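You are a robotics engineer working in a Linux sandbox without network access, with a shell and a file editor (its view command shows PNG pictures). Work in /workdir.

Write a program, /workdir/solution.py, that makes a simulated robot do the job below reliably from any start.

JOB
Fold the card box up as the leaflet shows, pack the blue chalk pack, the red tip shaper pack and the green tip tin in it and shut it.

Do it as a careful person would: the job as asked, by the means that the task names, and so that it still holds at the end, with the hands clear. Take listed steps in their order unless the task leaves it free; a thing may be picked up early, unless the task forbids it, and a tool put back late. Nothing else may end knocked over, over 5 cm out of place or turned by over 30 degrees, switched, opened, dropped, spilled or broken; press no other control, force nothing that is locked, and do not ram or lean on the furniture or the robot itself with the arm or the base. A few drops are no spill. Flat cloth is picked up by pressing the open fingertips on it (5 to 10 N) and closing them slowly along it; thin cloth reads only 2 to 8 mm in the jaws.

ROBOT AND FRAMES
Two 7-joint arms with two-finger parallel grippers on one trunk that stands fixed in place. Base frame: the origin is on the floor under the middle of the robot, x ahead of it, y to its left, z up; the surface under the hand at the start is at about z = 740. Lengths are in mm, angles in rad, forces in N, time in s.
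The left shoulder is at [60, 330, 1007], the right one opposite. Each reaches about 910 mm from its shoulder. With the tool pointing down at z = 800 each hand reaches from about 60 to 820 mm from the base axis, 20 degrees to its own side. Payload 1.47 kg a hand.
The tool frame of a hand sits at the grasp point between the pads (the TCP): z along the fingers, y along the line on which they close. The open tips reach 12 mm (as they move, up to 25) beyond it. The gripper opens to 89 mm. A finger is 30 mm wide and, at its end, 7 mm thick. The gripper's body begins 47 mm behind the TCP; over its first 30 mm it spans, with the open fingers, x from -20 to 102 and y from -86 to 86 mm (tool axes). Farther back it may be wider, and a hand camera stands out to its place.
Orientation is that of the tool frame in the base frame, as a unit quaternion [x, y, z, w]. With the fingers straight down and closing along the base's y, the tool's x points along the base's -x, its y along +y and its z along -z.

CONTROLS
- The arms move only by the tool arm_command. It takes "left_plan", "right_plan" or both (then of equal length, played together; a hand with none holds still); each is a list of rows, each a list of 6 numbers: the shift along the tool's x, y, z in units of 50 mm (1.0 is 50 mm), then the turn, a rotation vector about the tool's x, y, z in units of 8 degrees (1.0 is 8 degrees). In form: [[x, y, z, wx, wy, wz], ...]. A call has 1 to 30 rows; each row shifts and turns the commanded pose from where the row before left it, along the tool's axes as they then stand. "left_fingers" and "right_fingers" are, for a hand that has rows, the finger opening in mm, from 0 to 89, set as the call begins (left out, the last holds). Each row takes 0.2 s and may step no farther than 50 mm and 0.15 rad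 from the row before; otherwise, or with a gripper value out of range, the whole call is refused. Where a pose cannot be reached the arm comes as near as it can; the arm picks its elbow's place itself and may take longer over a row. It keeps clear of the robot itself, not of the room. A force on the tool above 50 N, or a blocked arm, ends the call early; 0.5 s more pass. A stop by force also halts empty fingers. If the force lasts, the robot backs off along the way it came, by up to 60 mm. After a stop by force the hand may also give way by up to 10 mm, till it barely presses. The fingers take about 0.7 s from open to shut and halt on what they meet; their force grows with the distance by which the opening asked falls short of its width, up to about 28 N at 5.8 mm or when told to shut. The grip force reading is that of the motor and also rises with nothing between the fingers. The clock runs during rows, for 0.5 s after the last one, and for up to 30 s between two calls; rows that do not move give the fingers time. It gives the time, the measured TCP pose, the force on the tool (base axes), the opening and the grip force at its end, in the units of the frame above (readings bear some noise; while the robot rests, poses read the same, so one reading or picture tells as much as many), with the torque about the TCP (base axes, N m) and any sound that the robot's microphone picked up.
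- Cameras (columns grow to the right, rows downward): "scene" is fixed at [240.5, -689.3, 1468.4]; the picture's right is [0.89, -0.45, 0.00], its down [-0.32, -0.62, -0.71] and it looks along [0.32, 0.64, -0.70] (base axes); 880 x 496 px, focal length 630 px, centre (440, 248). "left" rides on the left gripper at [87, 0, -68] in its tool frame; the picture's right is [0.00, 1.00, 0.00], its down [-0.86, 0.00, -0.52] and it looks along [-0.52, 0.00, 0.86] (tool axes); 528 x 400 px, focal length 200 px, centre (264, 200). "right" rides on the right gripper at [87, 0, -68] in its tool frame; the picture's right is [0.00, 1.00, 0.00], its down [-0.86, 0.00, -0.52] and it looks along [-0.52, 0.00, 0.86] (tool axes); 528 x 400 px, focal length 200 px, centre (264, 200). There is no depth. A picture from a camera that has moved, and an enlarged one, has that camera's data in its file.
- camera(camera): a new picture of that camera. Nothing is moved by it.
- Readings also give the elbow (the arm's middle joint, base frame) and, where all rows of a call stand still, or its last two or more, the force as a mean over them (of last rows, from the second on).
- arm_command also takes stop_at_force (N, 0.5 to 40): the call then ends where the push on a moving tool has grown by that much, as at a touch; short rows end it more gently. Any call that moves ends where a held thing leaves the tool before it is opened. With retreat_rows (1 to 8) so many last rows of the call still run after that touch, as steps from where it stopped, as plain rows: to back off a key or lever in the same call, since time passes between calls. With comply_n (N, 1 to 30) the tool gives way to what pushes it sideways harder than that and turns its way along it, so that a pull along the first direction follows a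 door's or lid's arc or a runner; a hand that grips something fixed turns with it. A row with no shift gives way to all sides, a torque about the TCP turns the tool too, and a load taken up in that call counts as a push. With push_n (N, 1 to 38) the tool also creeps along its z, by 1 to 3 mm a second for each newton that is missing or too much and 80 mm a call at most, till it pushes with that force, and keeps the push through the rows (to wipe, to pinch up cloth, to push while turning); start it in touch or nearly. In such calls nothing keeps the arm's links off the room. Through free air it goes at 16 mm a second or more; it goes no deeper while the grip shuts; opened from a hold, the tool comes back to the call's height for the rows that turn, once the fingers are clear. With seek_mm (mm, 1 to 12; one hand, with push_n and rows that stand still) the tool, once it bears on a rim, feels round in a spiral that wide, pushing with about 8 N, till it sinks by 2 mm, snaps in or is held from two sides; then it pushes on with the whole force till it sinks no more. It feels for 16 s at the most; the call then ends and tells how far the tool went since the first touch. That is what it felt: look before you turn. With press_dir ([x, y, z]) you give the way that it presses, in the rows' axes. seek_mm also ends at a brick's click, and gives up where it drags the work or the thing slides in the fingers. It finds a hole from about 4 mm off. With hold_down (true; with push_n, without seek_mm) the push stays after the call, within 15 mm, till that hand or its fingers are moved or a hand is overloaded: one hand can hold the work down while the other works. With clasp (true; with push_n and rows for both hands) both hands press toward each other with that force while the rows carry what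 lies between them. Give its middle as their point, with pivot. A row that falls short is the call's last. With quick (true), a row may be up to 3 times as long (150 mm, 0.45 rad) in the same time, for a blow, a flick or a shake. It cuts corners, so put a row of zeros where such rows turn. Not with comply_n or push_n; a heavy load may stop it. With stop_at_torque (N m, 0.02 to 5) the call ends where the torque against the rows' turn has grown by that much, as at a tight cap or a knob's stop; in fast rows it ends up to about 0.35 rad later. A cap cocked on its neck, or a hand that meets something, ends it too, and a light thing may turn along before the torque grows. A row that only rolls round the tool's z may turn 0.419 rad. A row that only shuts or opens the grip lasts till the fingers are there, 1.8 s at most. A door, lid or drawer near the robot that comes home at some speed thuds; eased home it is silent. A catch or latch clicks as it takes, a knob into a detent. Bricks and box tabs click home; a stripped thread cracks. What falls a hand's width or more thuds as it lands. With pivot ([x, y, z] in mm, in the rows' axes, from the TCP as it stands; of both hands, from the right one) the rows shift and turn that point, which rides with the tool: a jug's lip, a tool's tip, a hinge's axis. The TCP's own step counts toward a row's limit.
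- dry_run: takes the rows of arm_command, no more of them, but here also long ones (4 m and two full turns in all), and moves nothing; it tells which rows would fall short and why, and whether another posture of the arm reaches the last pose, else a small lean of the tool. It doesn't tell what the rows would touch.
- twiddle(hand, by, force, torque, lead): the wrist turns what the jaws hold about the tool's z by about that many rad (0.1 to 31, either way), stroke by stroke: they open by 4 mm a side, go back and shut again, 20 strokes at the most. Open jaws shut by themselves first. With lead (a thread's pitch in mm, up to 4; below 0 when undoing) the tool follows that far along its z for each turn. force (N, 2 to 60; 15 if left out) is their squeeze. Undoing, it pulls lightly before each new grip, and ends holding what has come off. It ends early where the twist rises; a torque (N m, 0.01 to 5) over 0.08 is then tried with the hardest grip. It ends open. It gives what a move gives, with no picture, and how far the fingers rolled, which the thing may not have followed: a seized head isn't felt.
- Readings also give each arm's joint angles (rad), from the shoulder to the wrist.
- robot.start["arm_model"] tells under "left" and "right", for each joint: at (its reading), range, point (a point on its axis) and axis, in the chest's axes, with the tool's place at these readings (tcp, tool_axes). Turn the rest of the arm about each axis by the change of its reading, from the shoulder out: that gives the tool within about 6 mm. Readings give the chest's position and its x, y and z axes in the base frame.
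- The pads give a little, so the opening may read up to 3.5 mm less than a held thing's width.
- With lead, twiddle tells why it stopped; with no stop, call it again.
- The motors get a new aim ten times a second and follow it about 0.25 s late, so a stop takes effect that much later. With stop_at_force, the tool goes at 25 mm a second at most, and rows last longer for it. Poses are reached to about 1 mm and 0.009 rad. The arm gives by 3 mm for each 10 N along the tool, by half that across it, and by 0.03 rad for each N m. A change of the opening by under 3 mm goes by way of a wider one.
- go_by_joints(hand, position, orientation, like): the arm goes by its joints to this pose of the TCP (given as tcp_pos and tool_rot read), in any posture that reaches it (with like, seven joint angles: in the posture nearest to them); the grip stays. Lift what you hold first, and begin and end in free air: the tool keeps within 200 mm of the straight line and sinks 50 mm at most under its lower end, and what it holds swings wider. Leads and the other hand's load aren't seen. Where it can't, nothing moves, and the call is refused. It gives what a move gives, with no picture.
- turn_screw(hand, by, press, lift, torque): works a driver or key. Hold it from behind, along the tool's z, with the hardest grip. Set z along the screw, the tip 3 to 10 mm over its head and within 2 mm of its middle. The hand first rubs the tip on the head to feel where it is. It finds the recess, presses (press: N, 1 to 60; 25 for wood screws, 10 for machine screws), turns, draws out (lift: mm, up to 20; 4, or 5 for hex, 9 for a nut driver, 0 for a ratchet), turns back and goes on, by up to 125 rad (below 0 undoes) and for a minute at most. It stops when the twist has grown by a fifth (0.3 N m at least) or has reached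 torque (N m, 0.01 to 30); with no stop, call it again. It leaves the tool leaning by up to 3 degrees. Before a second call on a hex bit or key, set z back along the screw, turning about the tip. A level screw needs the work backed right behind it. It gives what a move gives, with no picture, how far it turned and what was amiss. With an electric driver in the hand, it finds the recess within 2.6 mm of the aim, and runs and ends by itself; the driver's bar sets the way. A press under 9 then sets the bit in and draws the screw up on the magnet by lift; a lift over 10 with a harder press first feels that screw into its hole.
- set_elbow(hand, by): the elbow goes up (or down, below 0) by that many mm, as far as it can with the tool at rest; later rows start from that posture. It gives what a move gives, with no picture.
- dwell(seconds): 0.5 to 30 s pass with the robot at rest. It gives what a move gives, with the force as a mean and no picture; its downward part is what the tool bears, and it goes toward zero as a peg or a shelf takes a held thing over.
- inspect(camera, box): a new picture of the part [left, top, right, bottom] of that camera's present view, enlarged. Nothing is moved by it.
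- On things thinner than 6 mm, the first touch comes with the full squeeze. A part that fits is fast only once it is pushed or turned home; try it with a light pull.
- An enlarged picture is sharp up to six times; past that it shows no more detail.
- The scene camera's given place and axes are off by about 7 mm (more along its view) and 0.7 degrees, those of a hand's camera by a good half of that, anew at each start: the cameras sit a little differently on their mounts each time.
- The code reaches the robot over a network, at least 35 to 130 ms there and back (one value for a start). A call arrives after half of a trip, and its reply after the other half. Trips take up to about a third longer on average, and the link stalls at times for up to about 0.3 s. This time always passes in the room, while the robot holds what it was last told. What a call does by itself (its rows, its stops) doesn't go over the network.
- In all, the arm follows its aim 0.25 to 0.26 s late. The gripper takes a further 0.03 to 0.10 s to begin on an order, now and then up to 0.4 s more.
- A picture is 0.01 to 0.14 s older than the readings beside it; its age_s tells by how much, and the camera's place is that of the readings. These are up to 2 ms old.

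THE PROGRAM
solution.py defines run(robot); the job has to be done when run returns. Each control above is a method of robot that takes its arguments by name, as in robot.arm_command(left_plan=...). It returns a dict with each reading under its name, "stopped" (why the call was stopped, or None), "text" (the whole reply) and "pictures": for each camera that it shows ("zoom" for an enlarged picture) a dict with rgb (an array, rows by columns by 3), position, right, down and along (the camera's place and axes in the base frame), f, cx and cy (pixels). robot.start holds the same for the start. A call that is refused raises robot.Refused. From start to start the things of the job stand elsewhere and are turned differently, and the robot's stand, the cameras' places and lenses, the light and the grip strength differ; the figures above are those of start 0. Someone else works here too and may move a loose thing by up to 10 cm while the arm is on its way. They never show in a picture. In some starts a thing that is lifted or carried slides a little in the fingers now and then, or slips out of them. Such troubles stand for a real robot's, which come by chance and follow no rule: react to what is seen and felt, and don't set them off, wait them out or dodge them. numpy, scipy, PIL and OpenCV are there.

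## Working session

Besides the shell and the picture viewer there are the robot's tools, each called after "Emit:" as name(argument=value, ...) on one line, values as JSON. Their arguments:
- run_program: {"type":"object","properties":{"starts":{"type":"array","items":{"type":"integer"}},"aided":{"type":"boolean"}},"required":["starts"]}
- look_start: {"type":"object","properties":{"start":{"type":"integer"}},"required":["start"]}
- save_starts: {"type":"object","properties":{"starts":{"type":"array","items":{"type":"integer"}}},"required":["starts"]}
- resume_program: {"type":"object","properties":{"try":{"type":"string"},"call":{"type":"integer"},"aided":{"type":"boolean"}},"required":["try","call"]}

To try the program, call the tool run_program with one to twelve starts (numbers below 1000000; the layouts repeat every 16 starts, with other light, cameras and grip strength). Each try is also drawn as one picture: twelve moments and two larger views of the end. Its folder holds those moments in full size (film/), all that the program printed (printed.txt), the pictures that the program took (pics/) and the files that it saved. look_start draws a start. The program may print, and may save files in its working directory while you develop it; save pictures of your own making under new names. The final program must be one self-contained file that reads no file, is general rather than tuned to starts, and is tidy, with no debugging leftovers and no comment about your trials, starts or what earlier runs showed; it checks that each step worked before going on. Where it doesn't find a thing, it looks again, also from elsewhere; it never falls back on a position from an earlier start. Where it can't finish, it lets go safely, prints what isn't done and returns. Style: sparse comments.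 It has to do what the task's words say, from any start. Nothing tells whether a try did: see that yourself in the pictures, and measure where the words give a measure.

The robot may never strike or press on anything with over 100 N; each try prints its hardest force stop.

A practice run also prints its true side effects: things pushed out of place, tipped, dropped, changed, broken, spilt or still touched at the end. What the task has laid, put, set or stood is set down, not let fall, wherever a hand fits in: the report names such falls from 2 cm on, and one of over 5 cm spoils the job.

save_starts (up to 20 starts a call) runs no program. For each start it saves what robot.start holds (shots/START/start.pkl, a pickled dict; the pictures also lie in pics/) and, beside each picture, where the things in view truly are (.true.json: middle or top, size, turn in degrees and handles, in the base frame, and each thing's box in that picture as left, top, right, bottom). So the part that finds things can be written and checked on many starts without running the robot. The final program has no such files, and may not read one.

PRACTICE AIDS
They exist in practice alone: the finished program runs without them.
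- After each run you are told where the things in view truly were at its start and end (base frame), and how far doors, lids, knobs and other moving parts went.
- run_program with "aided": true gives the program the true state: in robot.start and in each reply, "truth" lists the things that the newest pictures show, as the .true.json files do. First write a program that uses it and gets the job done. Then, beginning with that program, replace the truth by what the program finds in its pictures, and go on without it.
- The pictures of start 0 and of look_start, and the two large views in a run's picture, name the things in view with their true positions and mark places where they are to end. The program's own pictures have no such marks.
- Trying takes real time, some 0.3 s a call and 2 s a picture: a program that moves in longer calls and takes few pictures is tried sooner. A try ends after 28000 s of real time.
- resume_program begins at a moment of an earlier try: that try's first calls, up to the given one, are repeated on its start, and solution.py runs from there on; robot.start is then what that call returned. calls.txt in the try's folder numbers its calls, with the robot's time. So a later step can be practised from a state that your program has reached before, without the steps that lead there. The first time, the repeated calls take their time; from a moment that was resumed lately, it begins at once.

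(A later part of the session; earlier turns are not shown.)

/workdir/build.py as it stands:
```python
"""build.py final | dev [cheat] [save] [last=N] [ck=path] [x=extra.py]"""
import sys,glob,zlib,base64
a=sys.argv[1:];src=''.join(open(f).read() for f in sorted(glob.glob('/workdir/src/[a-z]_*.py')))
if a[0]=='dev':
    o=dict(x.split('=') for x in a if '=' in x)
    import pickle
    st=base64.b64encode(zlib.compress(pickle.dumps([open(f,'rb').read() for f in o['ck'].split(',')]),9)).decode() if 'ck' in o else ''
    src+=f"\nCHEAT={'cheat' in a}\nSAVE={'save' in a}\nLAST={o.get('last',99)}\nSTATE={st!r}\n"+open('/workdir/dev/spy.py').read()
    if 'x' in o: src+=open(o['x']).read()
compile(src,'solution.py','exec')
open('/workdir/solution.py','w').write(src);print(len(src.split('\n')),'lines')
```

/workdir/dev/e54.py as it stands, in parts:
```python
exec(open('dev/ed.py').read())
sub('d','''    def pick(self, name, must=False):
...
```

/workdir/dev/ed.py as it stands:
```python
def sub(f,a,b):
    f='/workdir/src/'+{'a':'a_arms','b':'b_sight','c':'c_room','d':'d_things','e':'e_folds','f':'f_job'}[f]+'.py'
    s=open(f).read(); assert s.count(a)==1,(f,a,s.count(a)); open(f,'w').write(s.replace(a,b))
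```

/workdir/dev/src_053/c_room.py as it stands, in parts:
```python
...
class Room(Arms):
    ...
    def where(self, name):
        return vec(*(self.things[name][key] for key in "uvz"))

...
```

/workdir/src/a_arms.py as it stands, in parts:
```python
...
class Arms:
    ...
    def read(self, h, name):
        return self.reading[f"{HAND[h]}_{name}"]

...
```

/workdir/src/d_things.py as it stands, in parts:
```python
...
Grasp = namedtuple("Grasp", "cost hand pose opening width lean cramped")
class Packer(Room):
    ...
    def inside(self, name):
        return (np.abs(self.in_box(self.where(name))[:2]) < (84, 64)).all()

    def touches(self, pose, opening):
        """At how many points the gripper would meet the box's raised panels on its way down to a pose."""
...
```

```bash
cd /workdir; cat src/d_things.py; diff dev/src_053/d_things.py src/d_things.py | head -5
```

```text
SLOTS = {RED: (-24, 26), BLUE: (-30, -23), TIN: (42, 2)}
CAMERA_BLOCK = prism([(-62, -32), (112, 32)], -120, -45)
Grasp = namedtuple("Grasp", "cost hand pose opening width lean cramped")


class Packer(Room):
    """Picks the three things up and sets them down."""

    def footprint(self, name, margin=0):
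        return self.covered(thing_solids(self.things[name]), margin)

    def others(self, name):
        return [thing_solids(thing)[0] for other, thing in self.things.items() if other != name]

    def in_box(self, places):
        """Places as seen from the box."""
        box = Frame.flat(self.box)
        return box.rot.inv().apply(places - box.origin)

    def inside(self, name):
        return (np.abs(self.in_box(self.where(name))[:2]) < (84, 64)).all()

    def touches(self, pose, opening):
        """At how many points the gripper would meet the box's raised panels on its way down to a pose."""
        raised = [solid for solid in box_solids(self.box) if solid[:, 2].max() > 12]
        if not raised:
            return 0
        points = np.concatenate([np.linspace(solid, np.roll(solid, 1, 0), 8).reshape(-1, 3) for solid in raised])
        points = pose[1].inv().apply(points - pose[0])
        return sum(((points[:, :2] > block.min(0)[:2]).all(1) & (points < block.max(0)).all(1)).sum()
                   for block in gripper_solids(opening) + [CAMERA_BLOCK])

    def grasp(self, name):
        """The best way to take a thing."""
        thing, place = self.things[name], self.where(name)
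        foreign = self.room < 6
        taken = self.covered(self.others(name)) | foreign
        yaws = range(0, 360, 30) if thing["round"] else thing["yaw"] + np.arange(0, 360, 90)
        found = []
        for yaw in yaws:
            camera = turn(Z, yaw).apply(U)
            width = thing["size"][1 if abs(wrap(yaw - thing["yaw"], 180)) < 45 else 0]
            for spare in (30, 20, 12):
                opening = min(width + spare, 88)
                fingers = [prism([(x, y * s) for x in (-17, 17) for y in (opening / 2, opening / 2 + 11)], 0, 0)
                           @ spin(Z, yaw).T + place for s in (1, -1)]
                clash = (self.covered(fingers) & taken).sum() + (self.covered(fingers, 30) & foreign).sum() / 10
                for h in HAND:
                    home = (shoulder(h) - place) * (1, 1, 0)
                    facing = camera @ home / np.linalg.norm(home)
                    for lean in (0, 12, 24):
                        rot = tool(camera, camera * np.sign(facing or 1), lean)
                        pose = at(place + Z * (4 + 14 * sin(lean)), rot, tip(width))
                        if facing < 0.8 and all(self.reaches(h, (pose[0] + Z * up, rot)) for up in (0, 70)):
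                            touches = self.touches(pose, opening)
                            cost = (10 * clash + 100 * (touches > 0) + 3 * touches + width - spare / 4 + 5 * lean + 8 * facing
                                    - 0.2 * h * place[0] + 6 * abs(camera[1]) * thing["round"])
                            found.append(Grasp(cost, h, pose, opening, width, lean, touches > 0 and not self.inside(name)))
                            break
        if not found:
            raise Failed(f"the {name} is out of reach")
        return min(found, key=lambda grasp: grasp.cost)

    def pick(self, name):
        """Take a thing; returns the hand and the hand's pose in the thing's frame, or None."""
        self.frame, foreseen = Frame(), self.grasp(name).cramped
        for _ in range(4):
            plan = self.grasp(name)
            h, (place, rot) = plan.hand, plan.pose
            if plan.cramped and not foreseen:
                return None
            self.rise(RIGHT, LEFT, height=200)
            self.reach({h: self.swing(h, (vec(*place[:2], 200), rot)),
                        -h: self.swing(-h, (vec(-320 * h, 400, 220), tool(V)))}, {h: plan.opening})
            self.reach({h: (place + Z * 70, rot)})
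            if not self.spot(name, [self.view(HAND[h])], self.where(name)):
                self.rise(h, height=200)
                self.search(name)
                continue
            _, hand, pose, opening, width, _, _ = self.grasp(name)
            if hand == h and np.linalg.norm(pose[0] - place) < 15 and (pose[1] * rot.inv()).magnitude() < 0.6:
                break
        else:
            return None
        self.reach({h: (pose[0] + Z * 45, pose[1])}, {h: opening})
        if self.go({h: pose}, step=6, stop_at_force=4):
            self.go({h: (self.pose(h)[0] + Z * 4, pose[1])})
        self.grip(h, 0)
        if abs(self.opening(h) + 1 - width) < 5:
            return h, Frame(self.where(name), turn(Z, self.things[name]["yaw"])).into(pose)
        self.release(h, opening)
        return None

    def release(self, h, opening):
        self.aim[h] = self.measured(h)
        self.grip(h, min(opening, 88))
        self.rise(h, height=90)

    def carry(self, name, h, grasp, before, yaw, after=()):
        """Take the held thing by the corners before and after a turn, and set it down under the last."""
        def holding(place, yaw):
            return Frame(place, turn(Z, yaw)).out(grasp)

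        def lower(place, yaw):
            goal = vec(*place[:2], self.floor(*place[:2]))
            self.go({h: holding(goal - Z * 8, yaw)}, step=4, stop_at_force=3, carrying=True)
            self.things[name] = dict(thing, u=goal[0], v=goal[1], z=goal[2], yaw=yaw)
            return self.pose(h)[0][2] < holding(goal, yaw)[0][2] + 13

        thing, width = self.things[name], self.opening(h)
        start = vec(thing["u"], thing["v"], before[0][2])
        way = [holding(corner, thing["yaw"]) for corner in (start, *before)]
        if not self.go({h: way}, step=25, carrying=True):
            rest = self.swing(h, holding(before[-1], yaw)) + [holding(corner, yaw) for corner in after]
            if not self.go({h: rest}, step=25, carrying=True) and not self.go({h: rest[-1]}, carrying=True):
                if not lower([*before, *after][-1], yaw) and self.opening(h) > width - 4:
                    self.go({h: (way + rest)[::-1]}, step=25, carrying=True)
                    lower(start, thing["yaw"])
                self.release(h, width + 9)
                return
        if self.opening(h) > width - 4:
            lower(self.pose(h)[0], thing["yaw"])
        self.release(h, width + 9)

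    def berth(self, name, h, zone):
        """The best free place for a thing outside a zone and wholly on the table, as (cost, place, yaw)."""
        thing = self.things[name]
        outside = cv2.distanceTransform(np.uint8(~zone), cv2.DIST_L2, 5) * 4
        stretch = np.linalg.norm(self.grid - shoulder(h)[:2], axis=-1)
        effort = (np.linalg.norm(self.grid - (thing["u"], thing["v"]), axis=-1) + 2000 * self.covered(self.others(name), 56)
                  + 8 * np.maximum(85 - self.room, 0) + 30 * (np.maximum(stretch - 660, 0) + np.maximum(290 - stretch, 0)))
        found = []
        for roll in (0, wrap(90 - thing["yaw"], 180)):
            corners = thing_solids(dict(thing, u=48, v=48, yaw=thing["yaw"] + roll))[0][:, :2] / 4
            shape = cv2.fillConvexPoly(np.zeros((25, 25), np.uint8), cv2.convexHull(np.round(corners).astype(np.int32)), 1)
            gap, rim = cv2.erode(outside, shape), cv2.erode(self.table, shape)
            cost = (effort + 2 * abs(roll) + 60 * np.maximum(12 - gap, 0) + 20 * np.maximum(30 - rim, 0)
                    + 1e4 * (gap < 4) + 1e6 * ((rim < 10) | (self.room < 45)))
            found.append((cost.min(), self.grid[np.unravel_index(np.argmin(cost), cost.shape)], thing["yaw"] + roll))
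        return min(found, key=lambda berth: berth[0])

    def park(self, name, zone):
        """Move a thing out of a zone."""
        picked = self.pick(name)
        if picked is None:
            return
        h, grasp = picked
        _, place, yaw = self.berth(name, h, zone)
        walls = self.covered([s for s in box_solids(self.box) if s[:, 2].max() > 12], 60)
        self.carry(name, h, grasp, [vec(*place, 52 if walls[self.cell(self.where(name))] else 31)], yaw)
        self.rise(h, height=110)
        if not self.spot(name, [self.view(HAND[h])], self.where(name)):
            self.rise(h, height=200)
            self.search(name)
        self.rise(h, height=200)

    def clear(self, zone):
        """Move whichever of the things lie in a zone out of it; tells whether any was moved."""
        for moves in range(8):
            inside = [name for name in THINGS if (self.footprint(name) & zone).any()]
            if not inside:
                return moves > 0
            self.park(inside[moves % len(inside)], zone)
        raise Failed("the table could not be cleared for folding")

    def packed(self, name):
        """Whether a thing lies at its place in the box, clear of where the lid's wings and flap come down."""
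        corners = self.in_box(thing_solids(self.things[name])[0])
        return (np.linalg.norm(corners.mean(0)[:2] - SLOTS[name]) < 12
                and np.abs(corners[:, 0]).max() < 72 and corners[:, 1].min() > -50)

    def look(self, expected=None):
        """What lies in the box goes along with it."""
        before, inside = self.box, list(filter(self.inside, THINGS))
        views = super().look(expected)
        for name in inside:
            (u, v, _), _ = self.frame.out(Frame.flat(before).into((self.where(name), tool(V))))
            self.things[name].update(u=u, v=v, yaw=self.things[name]["yaw"] + self.box["yaw"] - before["yaw"])
        return views

    def stow(self, name):
        """Put a thing in at its place; it comes in over a side wall, ahead of the lid's wings."""
        self.frame, box, plan = Frame(), Frame.flat(self.box), self.grasp(name)
        if plan.lean or plan.width > self.things[name]["size"][1]:
            return self.park(name, self.covered(box_solids(self.box), 90))
        picked = self.pick(name)
        if picked:
            h, grasp = picked
            camera = grasp[1].apply(U)
            yaws = vec(0, 180) - bearing(camera) * (name == TIN)
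            yaw = max(yaws, key=lambda a: turn(Z, a).apply(camera) @ vec(h, -2, 0))
            u, v, _ = self.in_box(self.where(name))
            side = np.sign(u)
            if abs(u) > 100 or v > 64:
                before, after = [(max(abs(u), 190) * side, v, 31), (190 * side, -15, 31)], [(140 * side, -15, 52)]
            else:
                before, after = [(u, v, 52), (0, -15, 52)], []
            after += [(SLOTS[name][0], -15, 52), (*SLOTS[name], 52)]
            self.carry(name, h, grasp, box.origin + box.rot.apply(before), self.box["yaw"] + yaw,
                       box.origin + box.rot.apply(after))
        self.rise(RIGHT, LEFT, height=200)
3a4,5
> CAMERA_BLOCK = prism([(-62, -32), (112, 32)], -120, -45)
> Grasp = namedtuple("Grasp", "cost hand pose opening width lean cramped")
14a17,34
>     def in_box(self, places):
```

```bash
cd /workdir; cat > dev/e55.py <<'EOF'
exec(open('dev/ed.py').read())
sub('d','''                            touches = self.touches(pose, opening)
''','''                            touches = 0 if inside else self.touches(pose, opening)
''')
sub('d','''found.append(Grasp(cost, h, pose, opening, width, lean, touches > 0 and not self.inside(name)))''','''found.append(Grasp(cost, h, pose, opening, width, lean, touches > 0))''')
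sub('d','''        thing, place = self.things[name], self.where(name)
        foreign''','''        thing, place, inside = self.things[name], self.where(name), self.inside(name)
        foreign''')
EOF
python3 dev/e55.py; cat src/e_folds.py
```

```text
def ray(out, deg):
    """The direction of a panel that lay toward `out` and has risen by an angle."""
    return out * cos(deg) + Z * sin(deg)


class Folder(Packer):
    """The moves that hold the box and bend its creases."""

    def hold(self, h, newtons=32):
        """Press the base onto the table; the hand yields a little sideways, or the box would creep."""
        rot, spot = tool(V, vec(0.5 * h, 0.85, 0), 24), vec(20 * h, 38, 9)
        self.reach({h: self.swing(h, at(spot + Z * 70, rot))}, {h: 0})
        self.reach({h: at(spot + Z * 6, rot)})
        self.go({h: at(spot - Z * 6, rot)}, step=3, stop_at_force=3)
        place, rot = self.pose(h)
        self.push({h: [(place, rot)] * 2 + [(place + vec(4.5 * h, -8.5, 0) * newtons / 32, rot)] * 4}, newtons,
                  step=3, hold_down=True)

    def unhold(self, h):
        place, rot = self.pose(h)
        self.go({h: (place + Z * 30, rot)}, step=8)
        self.rise(h, height=100)

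    def slide(self, h, shift):
        """Slide the box over the table by its base."""
        self.hold(h, 16)
        place, rot = self.pose(h)
        shift = self.frame.rot.inv().apply(shift) * (1.12 + 2 / np.linalg.norm(shift))
        self.push({h: (place + shift, rot)}, 16, step=12)
        self.go({h: (self.pose(h)[0] + Z * 16 - 6 * shift / np.linalg.norm(shift), rot)}, step=8)
        self.rise(h, height=100)

    def scoop(self, h, hinge, out, length, camera, top, pause=0):
        """Get a pad under a panel that overhangs the table and swing the panel up."""
        rot = tool(camera, out, 30)

        def on(deg, radius, offset=0):
            return at(hinge + ray(out, deg) * radius + offset, rot, pad(rot, out, 80))

        self.reach({h: self.swing(h, on(0, length + 10, Z * 65))}, {h: 80})
        self.reach({h: [on(0, length + 10, Z * -2), on(0, length + 1, Z * -16)]}, step=15)
        self.go({h: [on(a, length - 4, 1.5 * ray(out, a - 90) - 14 * ray(out, 60)) for a in range(-3, 61, 6)]
                 + [on(a, length - 14, 1.5 * ray(out, a - 90)) for a in np.linspace(68, top, 5)]}, step=8)
        if pause:
            self.wait(pause)
        self.go({h: [on(top * 0.75, length - 8), on(top / 2, length - 3), on(top / 2 - 10, length + 8),
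                     on(top / 2, length + 40)]}, step=12)

    def crease(self, h):
        """Lay a raised side over onto the base and press it there, so that it stays upright."""
        out = U * h
        hinge, rot = vec(86.5 * h, -15, 1.5), tool(V, out, 15)

        def on(deg, radius=30):
            return at(hinge + ray(out, deg) * radius + ray(out, deg - 90) * 7, rot)

        self.go({h: [at(hinge + out * 45 + Z * 65, rot)] * 2}, {h: 0})
        self.go({h: [on(40, 42), on(65), on(90), on(105), on(120), on(135, 28), on(145, 27)]}, step=8)
        for _ in range(2):
            self.push({h: [self.pose(h)] * 30}, 22, ray(out, 250))
        self.go({h: (self.pose(h)[0] + ray(out, 60) * 22, self.pose(h)[1])}, step=6)
        self.go({h: [on(120), on(105), on(90), on(70), at(hinge + out * 22 + Z * 65, rot)]}, step=8)

    def sweep(self, h, end):
        """Bend an ear in, far past square; `end` is -1 at the front and 1 at the back.

        The finger slides toward the crease as the ear passes square. That draws the side outward and
        keeps the ear's tip above the slot in the base.
        """
        def on(deg, z=9):
            normal = vec(h * cos(deg), end * sin(deg), 0)
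            gap = 1.5 + max(np.abs(normal) @ (6.5, 15, 0), np.abs(normal) @ (12.5, 10, 0))
            radius = np.interp(deg, (-70, 25, 108, 152), (32, 49, 19, 32))
            return at(vec(86.5 * h, 63.3 * end, z) + radius * vec(-h * sin(deg), end * cos(deg), 0) + gap * normal,
                      tool(V, U * h, 15 * max(cos(deg), 0)))

        self.reach({h: self.swing(h, on(-70, 65))}, {h: 0})
        self.reach({h: on(-70)})
        self.go({h: [on(a) for a in np.linspace(-55, 70, 10)]}, step=8)
        caught = self.go({h: [on(a) for a in np.linspace(80, 152, 8)]}, step=5, loaded=True, stop_at_force=10)
        if not caught:
            self.wait(6)
        self.go({h: [on(a) for a in np.linspace(80 if caught else 137, 65, 6)] + [on(65, 65)]}, step=12)
        return not caught

    def nudge(self, h, start, end):
        """Push a side with the fingertips, which move between two distances from the box's middle."""
        def on(u, z):
            return at(vec(u * h, -15, z), tool(V))

        self.go({h: [on(start, 65), on(start, 25)]})
        self.go({h: [on(end, 25)] * 2}, step=8)
        self.go({h: [on(start, 25), on(start, 70)]}, step=20)

    def roll(self, h):
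        """Push the front wall up and its end over the ears, and come down astride the wall."""
        def behind(front, over, radius=33, gap=1.5):
            deg = front + over
            slant = np.interp(deg, (90, 162), (35, 8))
            return at(vec(0, -66.5, 1.5) + 43.2 * ray(-V, front) + radius * ray(-V, deg)
                      + (gap + 6.5 * abs(sin(deg + slant))) * ray(-V, deg - 90), tool(U * h, -V, slant))

        def finger(side, v, z, opening, lean=8):
            rot = tool(U * h, -V, lean)
            return at((0, v, z), rot, pad(rot, side, opening))

        front, over = max(self.box["front"], 35), max(self.box["top"] + self.box["inner"], 0)
        if over < 60:
            self.reach({h: self.swing(h, behind(front, over, 72, 6))}, {h: 0})
            self.go({h: [behind(front, over, 48, 16)] + [behind(a, over) for a in np.linspace(front, 90, 5)]}, step=8)
            self.go({h: [behind(90, a) for a in np.linspace(over, 72, 5)]}, step=6, loaded=True)
            for opening in (12, 26, 40):
                self.go({h: finger(V, -35.5, 57, opening)}, {h: opening}, loaded=True)
        else:
            self.reach({h: self.swing(h, finger(-V, -128, 70, 70, 35))}, {h: 70})
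            self.go({h: [finger(-V, v, z, 70, 35) for v, z in ((-128, 26), (-92, 24), (-68, 30))]}, step=8)
            self.go({h: finger(-V, -69, 32, 56, 22)}, {h: 56}, loaded=True)
        self.go({h: finger(-V, -73, 32, 40)}, {h: 40}, step=4, loaded=True)
        self.go({h: finger(-V, -68.5, 12, 36)}, {h: 36}, step=4, loaded=True)
        self.box.update(front=52, top=55, inner=45)

    def squeeze(self, h):
        """Close on the rolled wall, rocking its tabs in over the base, and stroke them down into their slots."""
        def on(v, z, lean, opening):
            return at((0, v, z), tool(U * h, -V, lean), tip(opening))

        for _ in range(4):
            self.go({h: [on(-58, 11, 0, 30), on(-58, 10, -10, 30)]}, {h: 30}, step=4, swivel=0.06, loaded=True)
            self.go({h: [on(-62, 10, -8, 20)] * 4}, {h: 0}, loaded=True)
            self.go({h: [on(-64, 15, 0, 10), on(-64, 18, 1, 10)]}, step=1.5, loaded=True)
            if self.opening(h) < 12:
                break
        doubled = 7 < self.opening(h) < 12
        if doubled:
            self.go({h: on(-64, 4, 0, 10)}, {h: self.opening(h) - 2.5}, step=1.5, loaded=True)
            self.go({h: on(-64, 10, 0, 10)}, loaded=True)
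        self.grip(h, 24)
        place = self.pose(h)[0]
        self.go({h: [(place + vec(0, -2, 20), tool(U * h, -V, 8)), (place + vec(0, -15, 55), tool(U * h, -V, 20))]}, step=15)
        if not doubled:
            self.rise(h, height=150)
            raise Failed("the front wall did not double over")

    def snap(self, h, u=0):
        """Press the rolled wall down till its tabs click into the base."""
        rot = tool(U * h, -V, 15)
        self.reach({h: self.swing(h, at((u, -66, 72), rot), 4)}, {h: 0})
        self.go({h: at((u, -63, 53), rot)})
        for z in range(46, 33, -3):
            if self.go({h: at((u, -63, z), rot)}, loaded=True) or self.force(h)[2] > 22:
                break
        self.go({h: at((u, -66, 80), rot)}, loaded=True)

    def pinch_front(self, h):
        """Hold the box by its front wall."""
        rot, spot = tool(U * h, U * h, 25), vec(55 * h, -63.2, 24)
        self.reach({h: self.swing(h, at(spot - rot.apply(Z) * 70, rot))}, {h: 36})
        self.reach({h: at(spot, rot)})
        self.grip(h, 0)
        if not 6 < self.opening(h) < 14:
            raise Failed("the front wall is not between the fingers")
        self.go({h: at(spot - Z * 3, rot)}, loaded=True)
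        return at(spot, rot)

    def unpinch_front(self, h):
        self.aim[h] = self.measured(h)
        self.grip(h, 30)
        place, rot = self.pose(h)
        self.go({h: (place - rot.apply(Z) * 60, rot)})

    def steer(self, h, u, v):
        """Slide the box by its front wall till it stands square at a place."""
        goal = Frame((u, v, 0)).out(self.pinch_front(h))
        self.go({h: [self.frame.into(goal)] * 2}, step=10, swivel=0.05, loaded=True)
        self.unpinch_front(h)

    def lift_lid(self, h):
        """Tip the box with the other hand, reach under the lid and swing it up with the back wall."""
        held, rot, edge = self.pinch_front(-h), tool(-U * h, U * h, 55), vec(0, -68, 0)

        def tipped(*angles):
            return [Frame(edge, turn(U, a)).out((held[0] - edge, held[1])) for a in angles]

        def on(u, v, z):
            return at((u * h, v, z), rot)

        self.reach({h: self.swing(h, on(150, 175, 90))}, {h: 0})
        self.go({-h: tipped(5, 10, 15)}, step=5, loaded=True)
        self.go({h: [on(150, 175, 22), on(88, 175, 22)]}, step=20)
        self.go({h: [on(88, 175, 32), on(85, 170, 45), on(80, 163, 58)], -h: tipped(10, 5, 0)}, step=6, loaded=True)
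        for way in (((150, 75), (130, 92)), ((105, 104), (80, 110)), ((58, 111), (36, 106))):
            self.go({h: [on(72, v, z) for v, z in way]}, step=8)
        self.wait(6)
        self.go({h: [on(72, v, z) for v, z in ((60, 112), (90, 112), (130, 108), (170, 98))]}, step=15)
        self.go({h: on(160, 170, 130)})
        self.unpinch_front(-h)

    def lid_frame(self):
        """At the lid's hinge, with z along the lid."""
        back = self.box["back"]
        return Frame(vec(0, 66.5, 1.5) + 43.2 * ray(V, back), turn(U, back + self.box["lid"] - 88))

    def pinch_lid(self, h):
        """Hold the raised lid by its upper corner."""
        def on(u, z):
            return self.lid_frame().out(at((u * h, 0, z), tool(U * h, U * h, 35)))

        self.reach({h: self.swing(h, on(150, 150))}, {h: 80})
        self.reach({h: [on(80, 146), on(46, 100)]})
        self.grip(h, 0)
        if not 1.5 < self.opening(h) < 12:
            raise Failed("the lid is not between the fingers")

    def leave_lid(self, h, opening, *shifts):
        place, rot = self.pose(h)
        way = [(place + self.lid_frame().rot.apply((u * h, v, z)), rot) for u, v, z in shifts]
        self.go({h: way[:1] * 4}, {h: opening})
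        self.go({h: way[1:]})

    def curl(self, h):
        """Bend a wing right over onto the lid and squeeze its crease."""
        def on(u, depth, opening=0):
            return self.lid_frame().out(at(((82 + u) * h, -depth, 84), tool(U * h, U * h, 50), tip(opening) - U * 15))

        self.reach({h: self.swing(h, on(90, -25))}, {h: 0})
        self.reach({h: on(20, -25)})
        self.go({h: [on(20, 20), on(16, 27)]}, step=7)
        self.go({h: [on(0, 28), on(-20, 26), on(-24, 15)]}, step=6, loaded=True)
        self.wait(2)
        self.go({h: [on(-20, 26), on(0, 28), on(42, 28)]}, step=15, loaded=True)
        self.go({h: [on(42, 0, 44)] * 2}, {h: 44})
        self.go({h: on(0, 0, 44)}, step=6)
        self.go({h: on(-30, 0, 44)}, step=6, loaded=True)
        self.go({h: [on(-30, 1.5, 6)] * 5}, {h: 0}, loaded=True)
        self.wait(7)

    def bend_flap(self, h):
        """Bend the flap only just past square: its spring is what keeps the lid shut."""
        def on(u, up, depth):
            return self.lid_frame().out(at((u * h, -depth, 123 + up), tool(U * h, U * h, 40), tip() + U * 15))

        self.reach({h: self.swing(h, on(100, 20, -25))}, {h: 0})
        self.reach({h: on(30, 20, -25)})
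        self.go({h: [on(30, 20, 20), on(30, 16, 27), on(30, -11, 28)]}, step=7)
        self.wait(5)
        self.go({h: [on(30, 0, 30), on(30, 30, 28), on(140, 40, 28)]})

    def trim(self, h):
        """Take a curled wing between the fingers and turn it back till it is only just past square."""
        rot = turn(Z, -6 * h) * tool(V, -V, 55)

        def on(back):
            return self.lid_frame().out(at(vec(80 * h, -18, 72) - rot.apply(Z) * back, rot))

        self.reach({h: self.swing(h, on(70))}, {h: 32})
        self.reach({h: on(0)})
        self.grip(h, 0)
        if not 1.5 < self.opening(h) < 7:
            raise Failed("a wing is not between the fingers")
        self.grip(h, 24)
        self.go({h: on(70)})
        self.box[HAND[h] + " wing"] = 96

    def tuck(self, h):
        """Swing the lid down with one hand, while the other holds the box back and steers the flap in."""
        def front(v, z, lean, opening, u=44):
            return at((u * h, v, z), tool(-V, -V, lean), tip(opening) - U * 14)

        def back(v, z, roll=36, u=56):
            return at((u * h, v, z), turn(U, -roll) * tool(-U * h, U * h, 55), tip(72) + vec(-13, 36 * h, 0))

        self.reach({-h: self.swing(-h, front(-85, 90, 25, 60)), h: self.swing(h, back(232, 55, 18, 160))}, {-h: 60, h: 72})
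        self.go({-h: [front(-85, 38, 25, 60), front(-69, 38, 25, 60)], h: [back(232, 46, 18, 160), back(232, 46, 18)]}, step=20)
        self.go({h: [back(190, 52), back(133, 56)]}, step=8)
        self.go({h: back(95, 55)}, step=8)
        self.go({h: [back(78, 47), back(69, 33)]}, step=5, loaded=True)
        self.go({-h: [front(-95, 42, 25, 30), front(-100, 66, 0, 30), front(-86, 66, -12, 30)]}, {-h: 30})
        self.go({-h: [front(-72, 62, -12, 30), front(-62, 56, -6, 30), front(-49, 52, 5, 30)]}, step=4, loaded=True)
        self.go({h: [back(68.5, 33, 26), back(68.5, 33, 15)]}, swivel=0.04, loaded=True)
        self.go({-h: front(-85, 56, 5, 30)})
        self.go({h: back(68.5, 33, 10)}, swivel=0.04, loaded=True)
        place, rot = self.pose(h)
        self.go({h: [(place + vec(0, 5, 25), rot), (place + vec(100 * h, 0, 60), rot)], -h: front(-85, 110, 5, 30)})
```

```bash
cd /workdir; cat src/b_sight.py
```

```text
def mirrored(half):
    return half + [(-u, v) for u, v in reversed(half)]


def box_panels():
    """Name: (parent, a point of the crease, the way from the crease into the panel, outline) on the flat blank."""
    panels = {
        "base": (None, None, None, mirrored([(86.5, -66.5), (86.5, 66.5)])),
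        "front": ("base", (0, -66.5), -V, mirrored([(87.5, -109.7), (87.5, -66.5)])),
        "top": ("front", (0, -109.7), -V, mirrored([(83, -116.3), (83, -109.7)])),
        "inner": ("top", (0, -116.3), -V, mirrored([(80.5, -156), (83, -116.3)])),
        "back": ("base", (0, 66.5), V, mirrored([(87.5, 66.5), (87.5, 109.7)])),
        "lid": ("back", (0, 109.7), V, mirrored([(82, 109.7), (82, 232.7)])),
        "flap": ("lid", (0, 232.7), V, mirrored([(77, 232.7), (66, 268)])),
    }
    for h, name in HAND.items():
        for part, parent, crease, way, outline in (
                ("side", "base", (86.5, 0), U * h, [(86.5, -63.3), (129.7, -63.3), (129.7, 63.3), (86.5, 63.3)]),
                ("front ear", name + " side", (0, -63.3), -V,
                 [(89.3, -63.3), (128.2, -63.3), (128.2, -98), (118.5, -118), (89.3, -118)]),
                ("back ear", name + " side", (0, 63.3), V,
                 [(89.3, 63.3), (128.2, 63.3), (128.2, 94), (118.5, 113), (89.3, 113)]),
                ("tab", "inner", (0, -156), -V, [(31, -159), (64, -159), (64, -156), (31, -156)]),
                ("wing", "lid", (82, 0), U * h,
                 [(82, 115), (90, 117), (100, 125), (110, 140), (118, 155), (118, 213), (82, 227)])):
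            panels[f"{name} {part}"] = (parent, (crease[0] * h, crease[1]), way, [(u * h, v) for u, v in outline])
    return panels


PANELS = box_panels()
FLAT = {name: 0.0 for name in PANELS if name != "base"}
MIDDLE = vec(0, 55, 0)
THINGS = {"red tip shaper pack": (72, 34, 20), "blue chalk pack": (54, 28, 25), "green tip tin": (45, 45, 19)}
RED, BLUE, TIN = THINGS


def prism(outline, low, high):
    return np.array([(u, v, z) for z in (low, high) for u, v in outline], float)


SLABS = {name: prism(panel[3], 0, 3) for name, panel in PANELS.items()}


def spin(axis, deg):
    return cv2.Rodrigues(np.radians(deg) * np.asarray(axis, float))[0]


def box_solids(state):
    """The corners of each panel for a place of the box and an angle of each crease."""
    placed = {"base": (spin(Z, state["yaw"]), vec(state["u"], state["v"], 0))}
    for name, (parent, crease, way, _) in PANELS.items():
        if parent:
            rot, shift = placed[parent]
            hinge, fold = vec(*crease, 1.5), spin((way[1], -way[0], 0), state[name])
            placed[name] = rot @ fold, shift + rot @ (hinge - fold @ hinge)
    return [SLABS[name] @ rot.T + shift for name, (rot, shift) in placed.items()]


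def thing_solids(state):
    length, width, height = state["size"]
    if state["round"]:
        outline = [(length / 2 * cos(a), width / 2 * sin(a)) for a in range(0, 360, 20)]
    else:
        outline = mirrored([(length / 2, -width / 2), (length / 2, width / 2)])
    return [prism(outline, 0, height) @ spin(Z, state["yaw"]).T + vec(state["u"], state["v"], state["z"])]


def gripper_solids(opening):
    """Blocks that cover the gripper, in tool axes."""
    def block(x, y0, y1, z0, z1):
        return prism([(-x, y0), (x, y0), (x, y1), (-x, y1)], z0, z1)

    half, end = opening / 2, tip(opening)[2]
    solids = [block(42, -66, 66, -70, -40)]
    for s in (1, -1):
        solids += [block(19, s * (half - 4), s * (half + 18), end - 50, end + 4),
                   block(22, s * (half * 0.5 - 4), s * (half + 44), -50, end - 38)]
    return solids


class View:
    """A picture, its camera and what each pixel's colour says."""

    def __init__(self, name, picture, fix, cast=None, hand=None):
        self.name, self.fix = name, fix
        self.origin = TO_BASE.inv().apply(picture["position"] - TABLE_TOP)
        self.axes = TO_BASE.inv().apply(np.array([picture[k] for k in ("right", "down", "along")]))
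        self.f, self.centre = picture["f"], vec(picture["cx"], picture["cy"]) - 0.5
        rgb = cv2.GaussianBlur(np.asarray(picture["rgb"], np.float32), (0, 0), 0.8) + 6
        self.light = np.log(rgb.mean(2))
        self.open = np.ones(rgb.shape[:2], bool)
        if hand:
            pose, opening = hand
            solids = [Frame(*pose).rot.apply(s) + pose[0] for s in gripper_solids(opening)]
            self.open = self.shadow(solids) == 0
        red, blue = np.log(rgb[..., 0] / rgb[..., 1]), np.log(rgb[..., 2] / rgb[..., 1])
        if cast is None:
            bright = self.light > np.percentile(self.light, 40)
            tan = bright & (red > 0.07) & (red < 0.24) & (blue < -0.16) & (blue > -0.36)
            cast = vec(np.median(red[tan]) - 0.13, np.median(blue[tan]) + 0.24) if tan.sum() > 3000 else vec(0, 0)
        self.cast = cast
        self.red, self.blue = red - np.float32(cast[0]), blue - np.float32(cast[1])
        self.tan = rgb @ np.float32([np.exp(-cast[0]), -0.55, -0.45 * np.exp(-cast[1])])
        self.hues = {RED: self.red + self.blue * 0.8 > 0.13,
                     BLUE: (self.blue > 0.04) & (self.blue - self.red > 0.2),
                     TIN: (self.red + self.blue * 0.5 < -0.42) & (self.blue < -0.15)}
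        self.card = (0.75 * self.red - 0.65 * self.blue > 0.16) & (self.tan > 12) & (self.red > 0) & ~self.hues[RED]
        self.table = (self.red < -0.06) & (self.blue < -0.05) & ~self.hues[TIN]
        usual = np.median(self.light[self.table]) if self.table.any() else np.inf
        self.pale = (self.light > usual + 0.25) & ~self.card & ~self.table
        self.glare = (self.light > usual + 0.25) & (np.abs(self.red + 0.06) < 0.08) & (np.abs(self.blue + 0.06) < 0.075)
        packs = cv2.dilate((self.hues[RED] | self.hues[BLUE] | self.hues[TIN]).astype(np.uint8), np.ones((5, 5))) > 0
        self.clear = self.open & ~packs

    def project(self, points, fix=None):
        fix = self.fix if fix is None else fix
        seen = (points - self.origin) @ (cv2.Rodrigues(np.radians(fix[3:]))[0] @ self.axes).T + fix[:3]
        return self.centre + self.f * seen[..., :2] / np.maximum(seen[..., 2:], 5)

    def shadow(self, solids, scale=1.0):
        """The pixels that the solids cover."""
        mask = np.zeros([int(n * scale) for n in self.light.shape], np.uint8)
        for solid in solids:
            corners = np.clip((self.project(solid) + 0.5) * scale - 0.5, -2e4, 2e4)
            cv2.fillConvexPoly(mask, cv2.convexHull((corners * 16).astype(np.int32)), 1, shift=4)
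        return mask

    def sample(self, image, pixels):
        pixels = pixels.astype(np.float32)
        if not pixels.size:
            return pixels[..., 0]
        return cv2.remap(image.astype(np.float32), pixels[..., 0], pixels[..., 1], cv2.INTER_LINEAR)

    def outline(self, solids):
        """Points along the solids' common outline, as (solid, corner, corner, share), with outward normals."""
        first = np.cumsum([0] + [len(s) for s in solids])
        pixels = self.project(np.concatenate(solids))
        marks = []
        for k in range(len(solids)):
            hull = first[k] + cv2.convexHull(pixels[first[k]:first[k + 1]].astype(np.float32), returnPoints=False)[:, 0]
            for a, b in zip(hull, np.roll(hull, -1)):
                n = min(int(np.linalg.norm(pixels[b] - pixels[a]) / 3), 60)
                marks += [(a, b, (i + 0.5) / n) for i in range(n)]
        a, b, share = np.array(marks).reshape(-1, 3).T
        a, b, share = a.astype(int), b.astype(int), share[:, None]
        along = pixels[b] - pixels[a]
        normals = along[:, ::-1] * vec(1, -1) / np.linalg.norm(along, axis=1, keepdims=True)
        corners = np.concatenate(solids)
        spots = self.project(corners[a] * (1 - share) + corners[b] * share)
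        probes = spots[:, None] + normals[:, None] * vec(-2.5, 1, 2.5, 4)[:, None]
        covered = self.sample(self.shadow(solids, 3), probes * 3 + 1) > 0.5
        keep = covered[:, 0] & ~covered[:, 1:].any(1)
        return a[keep], b[keep], share[keep], spots[keep], normals[keep]

    def rim(self, solids, reach):
        """Where the card's rim really lies across the solids' outline."""
        a, b, share, spots, normals = self.outline(solids)
        if not len(a):
            return a, b, share, spots, normals, np.zeros(0, bool)
        steps = np.arange(-reach - 3, reach + 3.01, 0.5)
        probes = spots[:, None] + normals[:, None] * steps[:, None]
        seen = self.sample(self.clear, probes)[:, np.abs(steps) <= 4].min(1) > 0.9
        tan = self.sample(self.tan, probes)
        drop = sum(tan[:, 6 - k:len(steps) - 6 - k] - tan[:, 6 + k:len(steps) - 6 + k] for k in range(1, 6)) / 5
        card = self.sample(self.card, probes)
        likely = (1.2 - card[:, 12:]) * (0.2 + card[:, :-12]) * (1 - 0.3 * (steps[6:-6] / reach) ** 2)
        rough = np.argmax(drop * likely, 1)
        near = np.abs(np.arange(drop.shape[1]) - rough[:, None]) <= 3
        best = np.clip(np.argmax(drop * near, 1), 1, drop.shape[1] - 2)
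        before, peak, after = (drop[np.arange(len(best)), best + k] for k in (-1, 0, 1))
        offset = steps[6 + best] + 0.25 * np.clip((after - before) / np.maximum(2 * peak - before - after, 1e-4), -2, 2)
        spots = spots + normals * offset[:, None]
        return a[seen], b[seen], share[seen], spots[seen], normals[seen], peak[seen] > 6


def plan_view(views, score, height, cell=4):
    """The views' scores summed over a level grid, and the grid."""
    grid = np.stack([*np.meshgrid(np.arange(-700, 700, cell), np.arange(0, 1040, cell))], -1).astype(float)
    points = np.dstack([grid, np.full(grid.shape[:2], float(height))])
    total = np.zeros(grid.shape[:2], np.float32)
    for view in views:
        ahead = (points - view.origin) @ view.axes[2] > 50
        total += view.sample(score(view) * view.open, view.project(points)) * ahead
    return total, grid


def find_blank(views):
    """Search the whole table for the flat blank."""
    top, grid = plan_view(views, lambda view: view.card * 1.0 - view.table, 3)
    top, best = np.clip(top, -1, 1), (-np.inf,)
    for yaw in range(-180, 180, 4):
        centre = -turn(Z, yaw).apply(MIDDLE)
        shape = np.zeros((129, 129), np.uint8)
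        for solid in box_solids(dict(FLAT, u=centre[0], v=centre[1], yaw=yaw)):
            cv2.fillConvexPoly(shape, cv2.convexHull(np.round(solid[:, :2] / 4 + 64).astype(np.int32)), 1)
        shape = 2.0 * shape - cv2.dilate(shape, np.ones((9, 9)))
        _, score, _, (col, row) = cv2.minMaxLoc(cv2.filter2D(top, -1, shape, borderType=cv2.BORDER_CONSTANT))
        best = max(best, (score / np.abs(shape).sum(), *(grid[row, col] + centre[:2]), yaw))
    return dict(FLAT, u=best[1], v=best[2], yaw=best[3]) if best[0] > 0.35 else None


def climb(score, state, steps, rounds):
    """Improve the named entries of a state one by one, with ever smaller steps."""
    best = score(state)
    for k in range(rounds):
        for _ in range(6):
            before = best
            for name, step in steps.items():
                for sign in (1, -1):
                    trial = {**state, name: state[name] + sign * step / 2 ** k}
                    value = score(trial)
                    if value > best:
                        state, best = trial, value
                        break
            if best == before:
                break
    return state, best


def fit_rim(views, state, spread, reaches=(8, 4, 2.5), calibrate=False):
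    """Fit the box's outline to the card's rim; `spread` names what is free and how far it is trusted.

    Returns the new state and the share of the outline that lies on the rim.
    """
    names, start = list(spread), state
    fixes = {view.name: view.fix for view in views} if calibrate else {}
    trust = np.concatenate([list(spread.values())] + [[4, 4, 4, 0.5, 0.5, 0.5]] * len(fixes))
    prior = np.concatenate([[start[name] for name in names]] + [np.zeros(6)] * len(fixes))
    x = np.concatenate([prior[:len(names)], *fixes.values()])

    def misses(x):
        corners = np.concatenate(box_solids({**start, **dict(zip(names, x))}))
        fix = dict(zip(fixes, x[len(names):].reshape(-1, 6)))
        return np.concatenate([
            ((view.project(corners[a] * (1 - share) + corners[b] * share, fix.get(view.name)) - spots) * normals).sum(1)[hit]
            for view, (a, b, share, spots, normals, hit) in zip(views, rims)])

    for reach in reaches:
        rims = [view.rim(box_solids(state), reach) for view in views]
        soft = reach / 4

        def residuals(x):
            miss = misses(x) / soft
            return np.concatenate([np.sign(miss) * np.sqrt(np.log1p(miss ** 2)) * 0.5, (x - prior) / trust])

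        x = least_squares(residuals, x, x_scale=trust, diff_step=None, max_nfev=12).x
        state = {**start, **dict(zip(names, x))}
        for fix, new in zip(fixes.values(), x[len(names):].reshape(-1, 6)):
            fix[:] = new
    return state, (np.abs(misses(x)) < 1.2).sum() / max(sum(len(rim[0]) for rim in rims), 60)


def agreement(views, maps, solids, scale=0.5):
    return sum(float((view.shadow(solids, scale) * score).sum()) for view, score in zip(views, maps))


def shrunk(score, scale=0.5):
    return cv2.resize(score.astype(np.float32), None, fx=scale, fy=scale, interpolation=cv2.INTER_AREA)


def edges(views, solid):
    """How well a solid's outline lies on steps of brightness."""
    steps = []
    for view in views:
        *_, spots, normals = view.outline([solid])
        probes = spots[:, None] + normals[:, None] * vec(-1.3, 1.3)[:, None]
        inner, outer = view.sample(view.light, probes).T
        steps.append(np.minimum(np.abs(outer - inner), 0.2)[view.sample(view.open, probes).min(1) > 0.9])
    return np.concatenate(steps + [np.zeros(5)]).mean()


def measure(views, before, expected):
    """The box's state, given what it was before a move and the angles that the move was to leave."""
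    maps = [shrunk((2.0 * view.card - 1) * view.clear) for view in views]
    loose = [name for name in expected if name.endswith(("ear", "wing", "flap"))]
    walls = [name for name in FLAT if name in expected and name not in loose + ["top"]
             or name in ("back", "lid") and before["back"] > 20]

    def score(state):
        return agreement(views, maps, box_solids(state))

    def fit(shifts):
        found = []
        for angles in ({}, expected)[:1 + bool(expected)]:
            state = max((dict(before, u=before["u"] + u, v=before["v"] + v, yaw=before["yaw"] + yaw, **angles)
                         for u, v, yaw in shifts), key=score)
            state, _ = climb(score, state, dict(u=12, v=12, yaw=6), 2)
            found.append(climb(score, state, dict(u=4, v=4, yaw=2, **dict.fromkeys(walls, 12)), 3))
        state, _ = max(found, key=lambda pair: pair[1])
        return fit_rim(views, state, dict(u=20, v=20, yaw=10, **dict.fromkeys(walls, 10)), (4, 2.5))

    state, share = fit([(0, 0, 0)])
    if share < 0.7:
        far = [(u, v, yaw) for u in range(-120, 121, 40) for v in range(-160, 161, 40) for yaw in range(-60, 61, 30)]
        state, share = max((state, share), fit(far), key=lambda pair: pair[1])
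    for name in [name for name in loose if expected[name] > 0]:
        k = list(PANELS).index(name)
        state[name] = max(range(-70, 130, 2), key=lambda angle: edges(views, box_solids({**state, name: angle})[k]))
    return state, share


def find_tin(views, middle, half, allowed, floor):
    """The tin shows as a deep green disc with a pale rim; where it is known to lie, it may be white with glare."""
    def ring(image, radius):
        return np.stack([np.roll(image, (round(radius * sin(a) / cell), round(radius * cos(a) / cell)), (0, 1))
                         for a in range(0, 360, 20)])

    for reach, cell in ((half, 2), (18, 1)):
        grid = np.stack(np.meshgrid(*(np.arange(c - reach - 36, c + reach + 37, cell) for c in middle)), -1)
        points = np.dstack([grid, np.full(grid.shape[:2], floor(*middle) + THINGS[TIN][2])])
        votes = counts = 0
        for view in views:
            pixels = view.project(points)
            light, top, other, seen = (view.sample(image, pixels) for image in (
                view.light, view.hues[TIN] | view.glare & (half < 30), view.glare | view.clear & ~view.card & ~view.table,
                view.open))
            disc = np.minimum(1.6 * np.mean([ring(top, r) for r in (9, 14, 17)], (0, 1)), 1)
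            disc = np.maximum(disc - np.maximum(3 * ring(other, 34).mean(0) - 0.3, 0), 0)
            rim = np.clip((ring(light, 20.3) - ring(light, 24.5)) / 0.12, -1, 1) * (ring(light, 27) > 1)
            seen = ring(seen, 17).mean(0)
            votes = votes + (disc * (0.4 + 0.6 * seen) + np.maximum(rim.mean(0) - 0.15, 0) * np.minimum(4 * disc, 1))
            counts = counts + seen
        counts = np.maximum(counts if cell == 2 else counts[54, 54], 0.75 + 0.2 * len(views))
        inside = allowed(grid) & (np.abs(grid - middle).max(-1) <= reach)
        _, peak, _, (col, row) = cv2.minMaxLoc(cv2.GaussianBlur(votes / counts, (0, 0), 0.8) * inside)
        middle = grid[row, col]
    return dict(u=middle[0], v=middle[1], z=floor(*middle), yaw=0, size=THINGS[TIN], round=True) if peak > 0.65 else None


def find_pack(views, name, allowed, floor):
    """Find a pack where `allowed` says it may be; `floor` gives the height that it lies at."""
    masks = {}
    for view in views:
        hue = view.hues[name].astype(np.uint8)
        glare = view.pale & (cv2.blur(np.float32(hue), (27, 27)) > 0.05)
        masks[view] = cv2.morphologyEx(hue | glare, cv2.MORPH_CLOSE, np.ones((7, 7)))
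    votes, grid = plan_view(views, masks.get, 15)
    seen, _ = plan_view(views, lambda view: 1.0, 15)
    votes = cv2.blur(votes / np.maximum(seen, 0.5 + 0.25 * len(views)), (7, 7)) * allowed(grid)
    _, peak, _, (col, row) = cv2.minMaxLoc(votes)
    if peak < 0.25:
        return None
    u, v = grid[row, col]
    a, b, c = THINGS[name]
    maps = [shrunk((2.0 * masks[view] - 1) * view.open, 1) for view in views]

    def score(state):
        return agreement(views, maps, thing_solids(state), 1)

    found = []
    for size, doubt in ((a, b, c), 1), ((a, c, b), 0.88), ((b, c, a), 0.88):
        starts = [dict(u=u, v=v, z=floor(u, v), yaw=yaw, size=size, round=False) for yaw in range(0, 180, 30)]
        state, value = climb(score, max(starts, key=score), dict(u=8, v=8, yaw=16), 5)
        found.append((value * doubt, state))
    value, state = max(found, key=lambda pair: pair[0])
    return state if value > 0.15 * agreement(views, [view.open for view in views], thing_solids(state), 1) > 0 else None


def find_edge(views):
    """How far ahead the table's near edge lies."""
    u, v = np.meshgrid(np.arange(-450, 450, 6.0), np.arange(120, 640, 1.0))
    points, rise = np.dstack([u, v, 0 * u]), 0
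    for view in views:
        pixels = view.project(points)
        table, seen = view.sample(view.table, pixels), view.sample(view.open & ~view.card, pixels)
        rise = rise + ((table[6:] - table[:-6]) * seen[6:] * seen[:-6]).sum(1)
    k = int(np.argmax(rise))
    near = slice(max(k - 6, 0), k + 7)
    return float(np.average(v[3:-3, 0][near], weights=np.maximum(rise[near], 1e-6))) if rise[k] > 15 else None
```

```bash
cd /workdir; python3 dev/t21.py 2>&1 | tail -20; python3 build.py dev; cat dev/spy.py | head -80
```

```text
100  w72l0 t0   w34l0 t0   w34l0 t0   w34l0 t8   w34l0 t61  w34l0 t159
50  w34l0 t0   w34l0 t0   w34l0 t0   w34l0 t0   w34l0 t18  w34l0 t43 
0  w34l0 t0   w34l0 t0   w34l0 t0   w34l0 t0   w34l0 t6   w72l0 t0  
-50  w34l0 t0   w34l0 t0   w34l0 t0   w34l0 t0   w34l0 t0   w34l0 t0  
yaw 60
240  w34l0 t0   w34l0 t0   w34l0 t0   w34l0 t0   w34l0 t0   w34l0 t0  
200  w34l0 t0   w34l0 t0   w34l0 t0   w34l0 t0   w72l0 t0   w72l0 t26 
150  w34l0 t0   w34l0 t0   w34l0 t0   w72l0 t1   w72l0 t64  w72l0 t134
100  w72l0 t0   w72l0 t0   w34l0 t0   w72l0 t9   w72l0 t96  w34l0 t231
50  w34l0 t0   w34l0 t0   w34l0 t0   w72l0 t0   w34l0 t20  w34l0 t23 
0  w34l0 t0   w34l0 t0   w34l0 t0   w72l0 t0   w72l0 t2   w34l0 t0  
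-50  w34l0 t0   w34l0 t0   w34l0 t0   w72l0 t0   w72l0 t4   w72l0 t2  
yaw 100
240  w34l0 t0   w34l0 t0   w34l0 t0   w34l0 t0   w34l0 t0   w34l0 t0  
200  w34l0 t0   w34l0 t0   w34l0 t0   w34l0 t0   w34l0 t0   w34l0 t30 
150  w72l0 t0   w72l0 t0   w34l0 t0   w72l0 t0   w72l0 t72  w34l0 t202
100  w34l0 t0   w34l0 t0   w34l0 t0   w72l0 t0   w72l0 t57  w72l0 t138
50  w34l0 t0   w34l0 t0   w34l0 t0   w34l0 t0   w72l0 t15  w34l0 t36 
0  w34l0 t0   w34l0 t0   w34l0 t0   w34l0 t0   w34l0 t4   w34l0 t0  
-50  w34l0 t0   w34l0 t0   w72l0 t0   w72l0 t0   w72l0 t0   w72l0 t0  
1590 lines


# ---- dev only ----
import pickle, sys, time, traceback, base64, zlib
TRUE = {'front wall': 'front', 'wall top': 'top', 'inner wall': 'inner', 'back wall': 'back', 'lid flap': 'flap',
        'left lid wing': 'left wing', 'right lid wing': 'right wing'}
ABBR = {'left side': 'LS', 'right side': 'RS', 'left front ear': 'LFE', 'right front ear': 'RFE', 'left back ear': 'LBE', 'right back ear': 'RBE',
        'front': 'FW', 'top': 'WT', 'inner': 'IW', 'back': 'BW', 'lid': 'LID', 'left wing': 'LW', 'right wing': 'RW', 'flap': 'FL'}
LOG = open('log.txt', 'w')
def say(*a): print(*a, file=LOG, flush=True)
class Spy:
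    def __init__(s, robot, n=0):
        s.rb, s.start, s.Refused, s.n, s.T, s.job, s.last, s.pics, s.t = robot, robot.start, robot.Refused, n, {}, None, {}, [], 0
        s.take(robot.start)
    def take(s, r):
        for t in r.get('truth') or []: s.T[t['name']] = t
    def true(s):
        if 'card box' not in s.T: return None
        b = s.T['card box']; st = dict(FLAT, u=-b['centre'][1], v=b['centre'][0], yaw=wrap(b['yaw'] + 90), tilt=b['tilt'])
        for k, t in s.T.items():
            if k.startswith('card box ') and 'now' in t: st[TRUE.get(k[9:], k[9:])] = t['now']
        return st
    def __getattr__(s, name):
        def call(**kw):
            s.n += 1
            try: r = getattr(s.rb, name)(**kw)
            except s.Refused as e:
                say(s.n, 'REFUSED', name, str(e)[:200]); raise
            s.take(r); j = s.job
            if name == 'camera':
                s.pics.append(r['pictures'][kw['camera']]); return r
            f = sys._getframe(1); who = []
            while f and len(who) < 2:
                if f.f_code.co_name not in ('go', 'reach', 'push', 'wait', 'until', 'work', '<lambda>', 'call'): who.append(f'{f.f_code.co_name}')
                f = f.f_back
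            j.reading = r; s.t = r['time_s']; o = f"{s.n} {r['time_s']:.0f}s {'<'.join(who)}:"
            fm = lambda x: ','.join(f'{a:.0f}' for a in x)
            for h in HAND:
                if HAND[h] + '_plan' in kw or kw.get('hand') == HAND[h]:
                    o += f" {HAND[h][0].upper()}({fm(j.pose(h)[0])}) F({fm(j.force(h))}) w{j.opening(h):.0f}"
            if r['stopped']: o += ' STOP ' + r['stopped'][11:].replace('the force on the tool ', '')[:50]
            if r['stopped'] and 'changed' not in r['stopped']: o += ' J' + str([np.round(r[x + '_joint angles'], 1).tolist() for x in HAND.values()])
            for l in r['text'].split('\n'):
                if any(k in l for k in ('heard', 'short')): o += ' [' + l[:170] + ']'
            st = s.true()
            if st:
                o += ' |'
                for k, a in ABBR.items():
                    if abs(st[k] - s.last.get(k, 0)) > 1.5: o += f' {a}={st[k]:.0f}'; s.last[k] = st[k]
                if j.box:
                    d = Frame.flat(j.box).rot.inv().apply((st['u'] - j.box['u'], st['v'] - j.box['v'], 0))
                    o += f" b({d[0]:.0f},{d[1]:.0f},{wrap(st['yaw'] - j.box['yaw']):.0f}{',t%d' % st['tilt'] if st['tilt'] else ''})"
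            say(o)
            return r
        return call
KEEP = ('fix', 'cast', 'box', 'edge', 'grid', 'table', 'room', 'things')
def checkpoint(job, k):
    st = {a: getattr(job, a) for a in KEEP}
    for a in ('table', 'room'):
        if st[a] is not None: st[a] = np.minimum(st[a], 250).astype(np.uint8)
    st['grid'] = None; st['time'] = job.robot.t
    pickle.dump((k, job.robot.n, st), open(f'ck_{k:02d}_{job.robot.n}.pkl', 'wb'))
_seen = Room.seen
def seen(self, name, picture):
    view = _seen(self, name, picture)
    hand = next(((self.measured(h), self.opening(h)) for h in HAND if HAND[h] == name), None)
    view.raw = (name, {k: picture[k] for k in ('rgb', 'position', 'right', 'down', 'along', 'f', 'cx', 'cy')}, self.fix[name], self.cast.get(name),
                hand and ((hand[0][0], hand[0][1].as_quat()), hand[1]))
    return view
Room.seen = seen
_measure = measure
def measure(views, before, expected):
    t0 = time.process_time(); got, share = _measure(views, before, expected); st = SPY.true()
    pickle.dump(([v.raw for v in views], before, expected, st, got, SPY.job.things), open(f'look_{SPY.n:04d}.pkl', 'wb'))
    o = f"LOOK {SPY.n} {share:.2f} ({got['u']:.0f},{got['v']:.0f},{got['yaw']:.0f})"
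    if st: o += f" err({got['u'] - st['u']:.1f},{got['v'] - st['v']:.1f},{wrap(got['yaw'] - st['yaw']):.1f})"
    for k, a in ABBR.items():
        if k in expected or (st and abs(st[k] - got[k]) > 6): o += f" {a}={got[k]:.0f}" + (f"/{st[k]:.0f}" if st else '')
    say(o, f'{time.process_time() - t0:.1f}s')
    if CHEAT and st:
```

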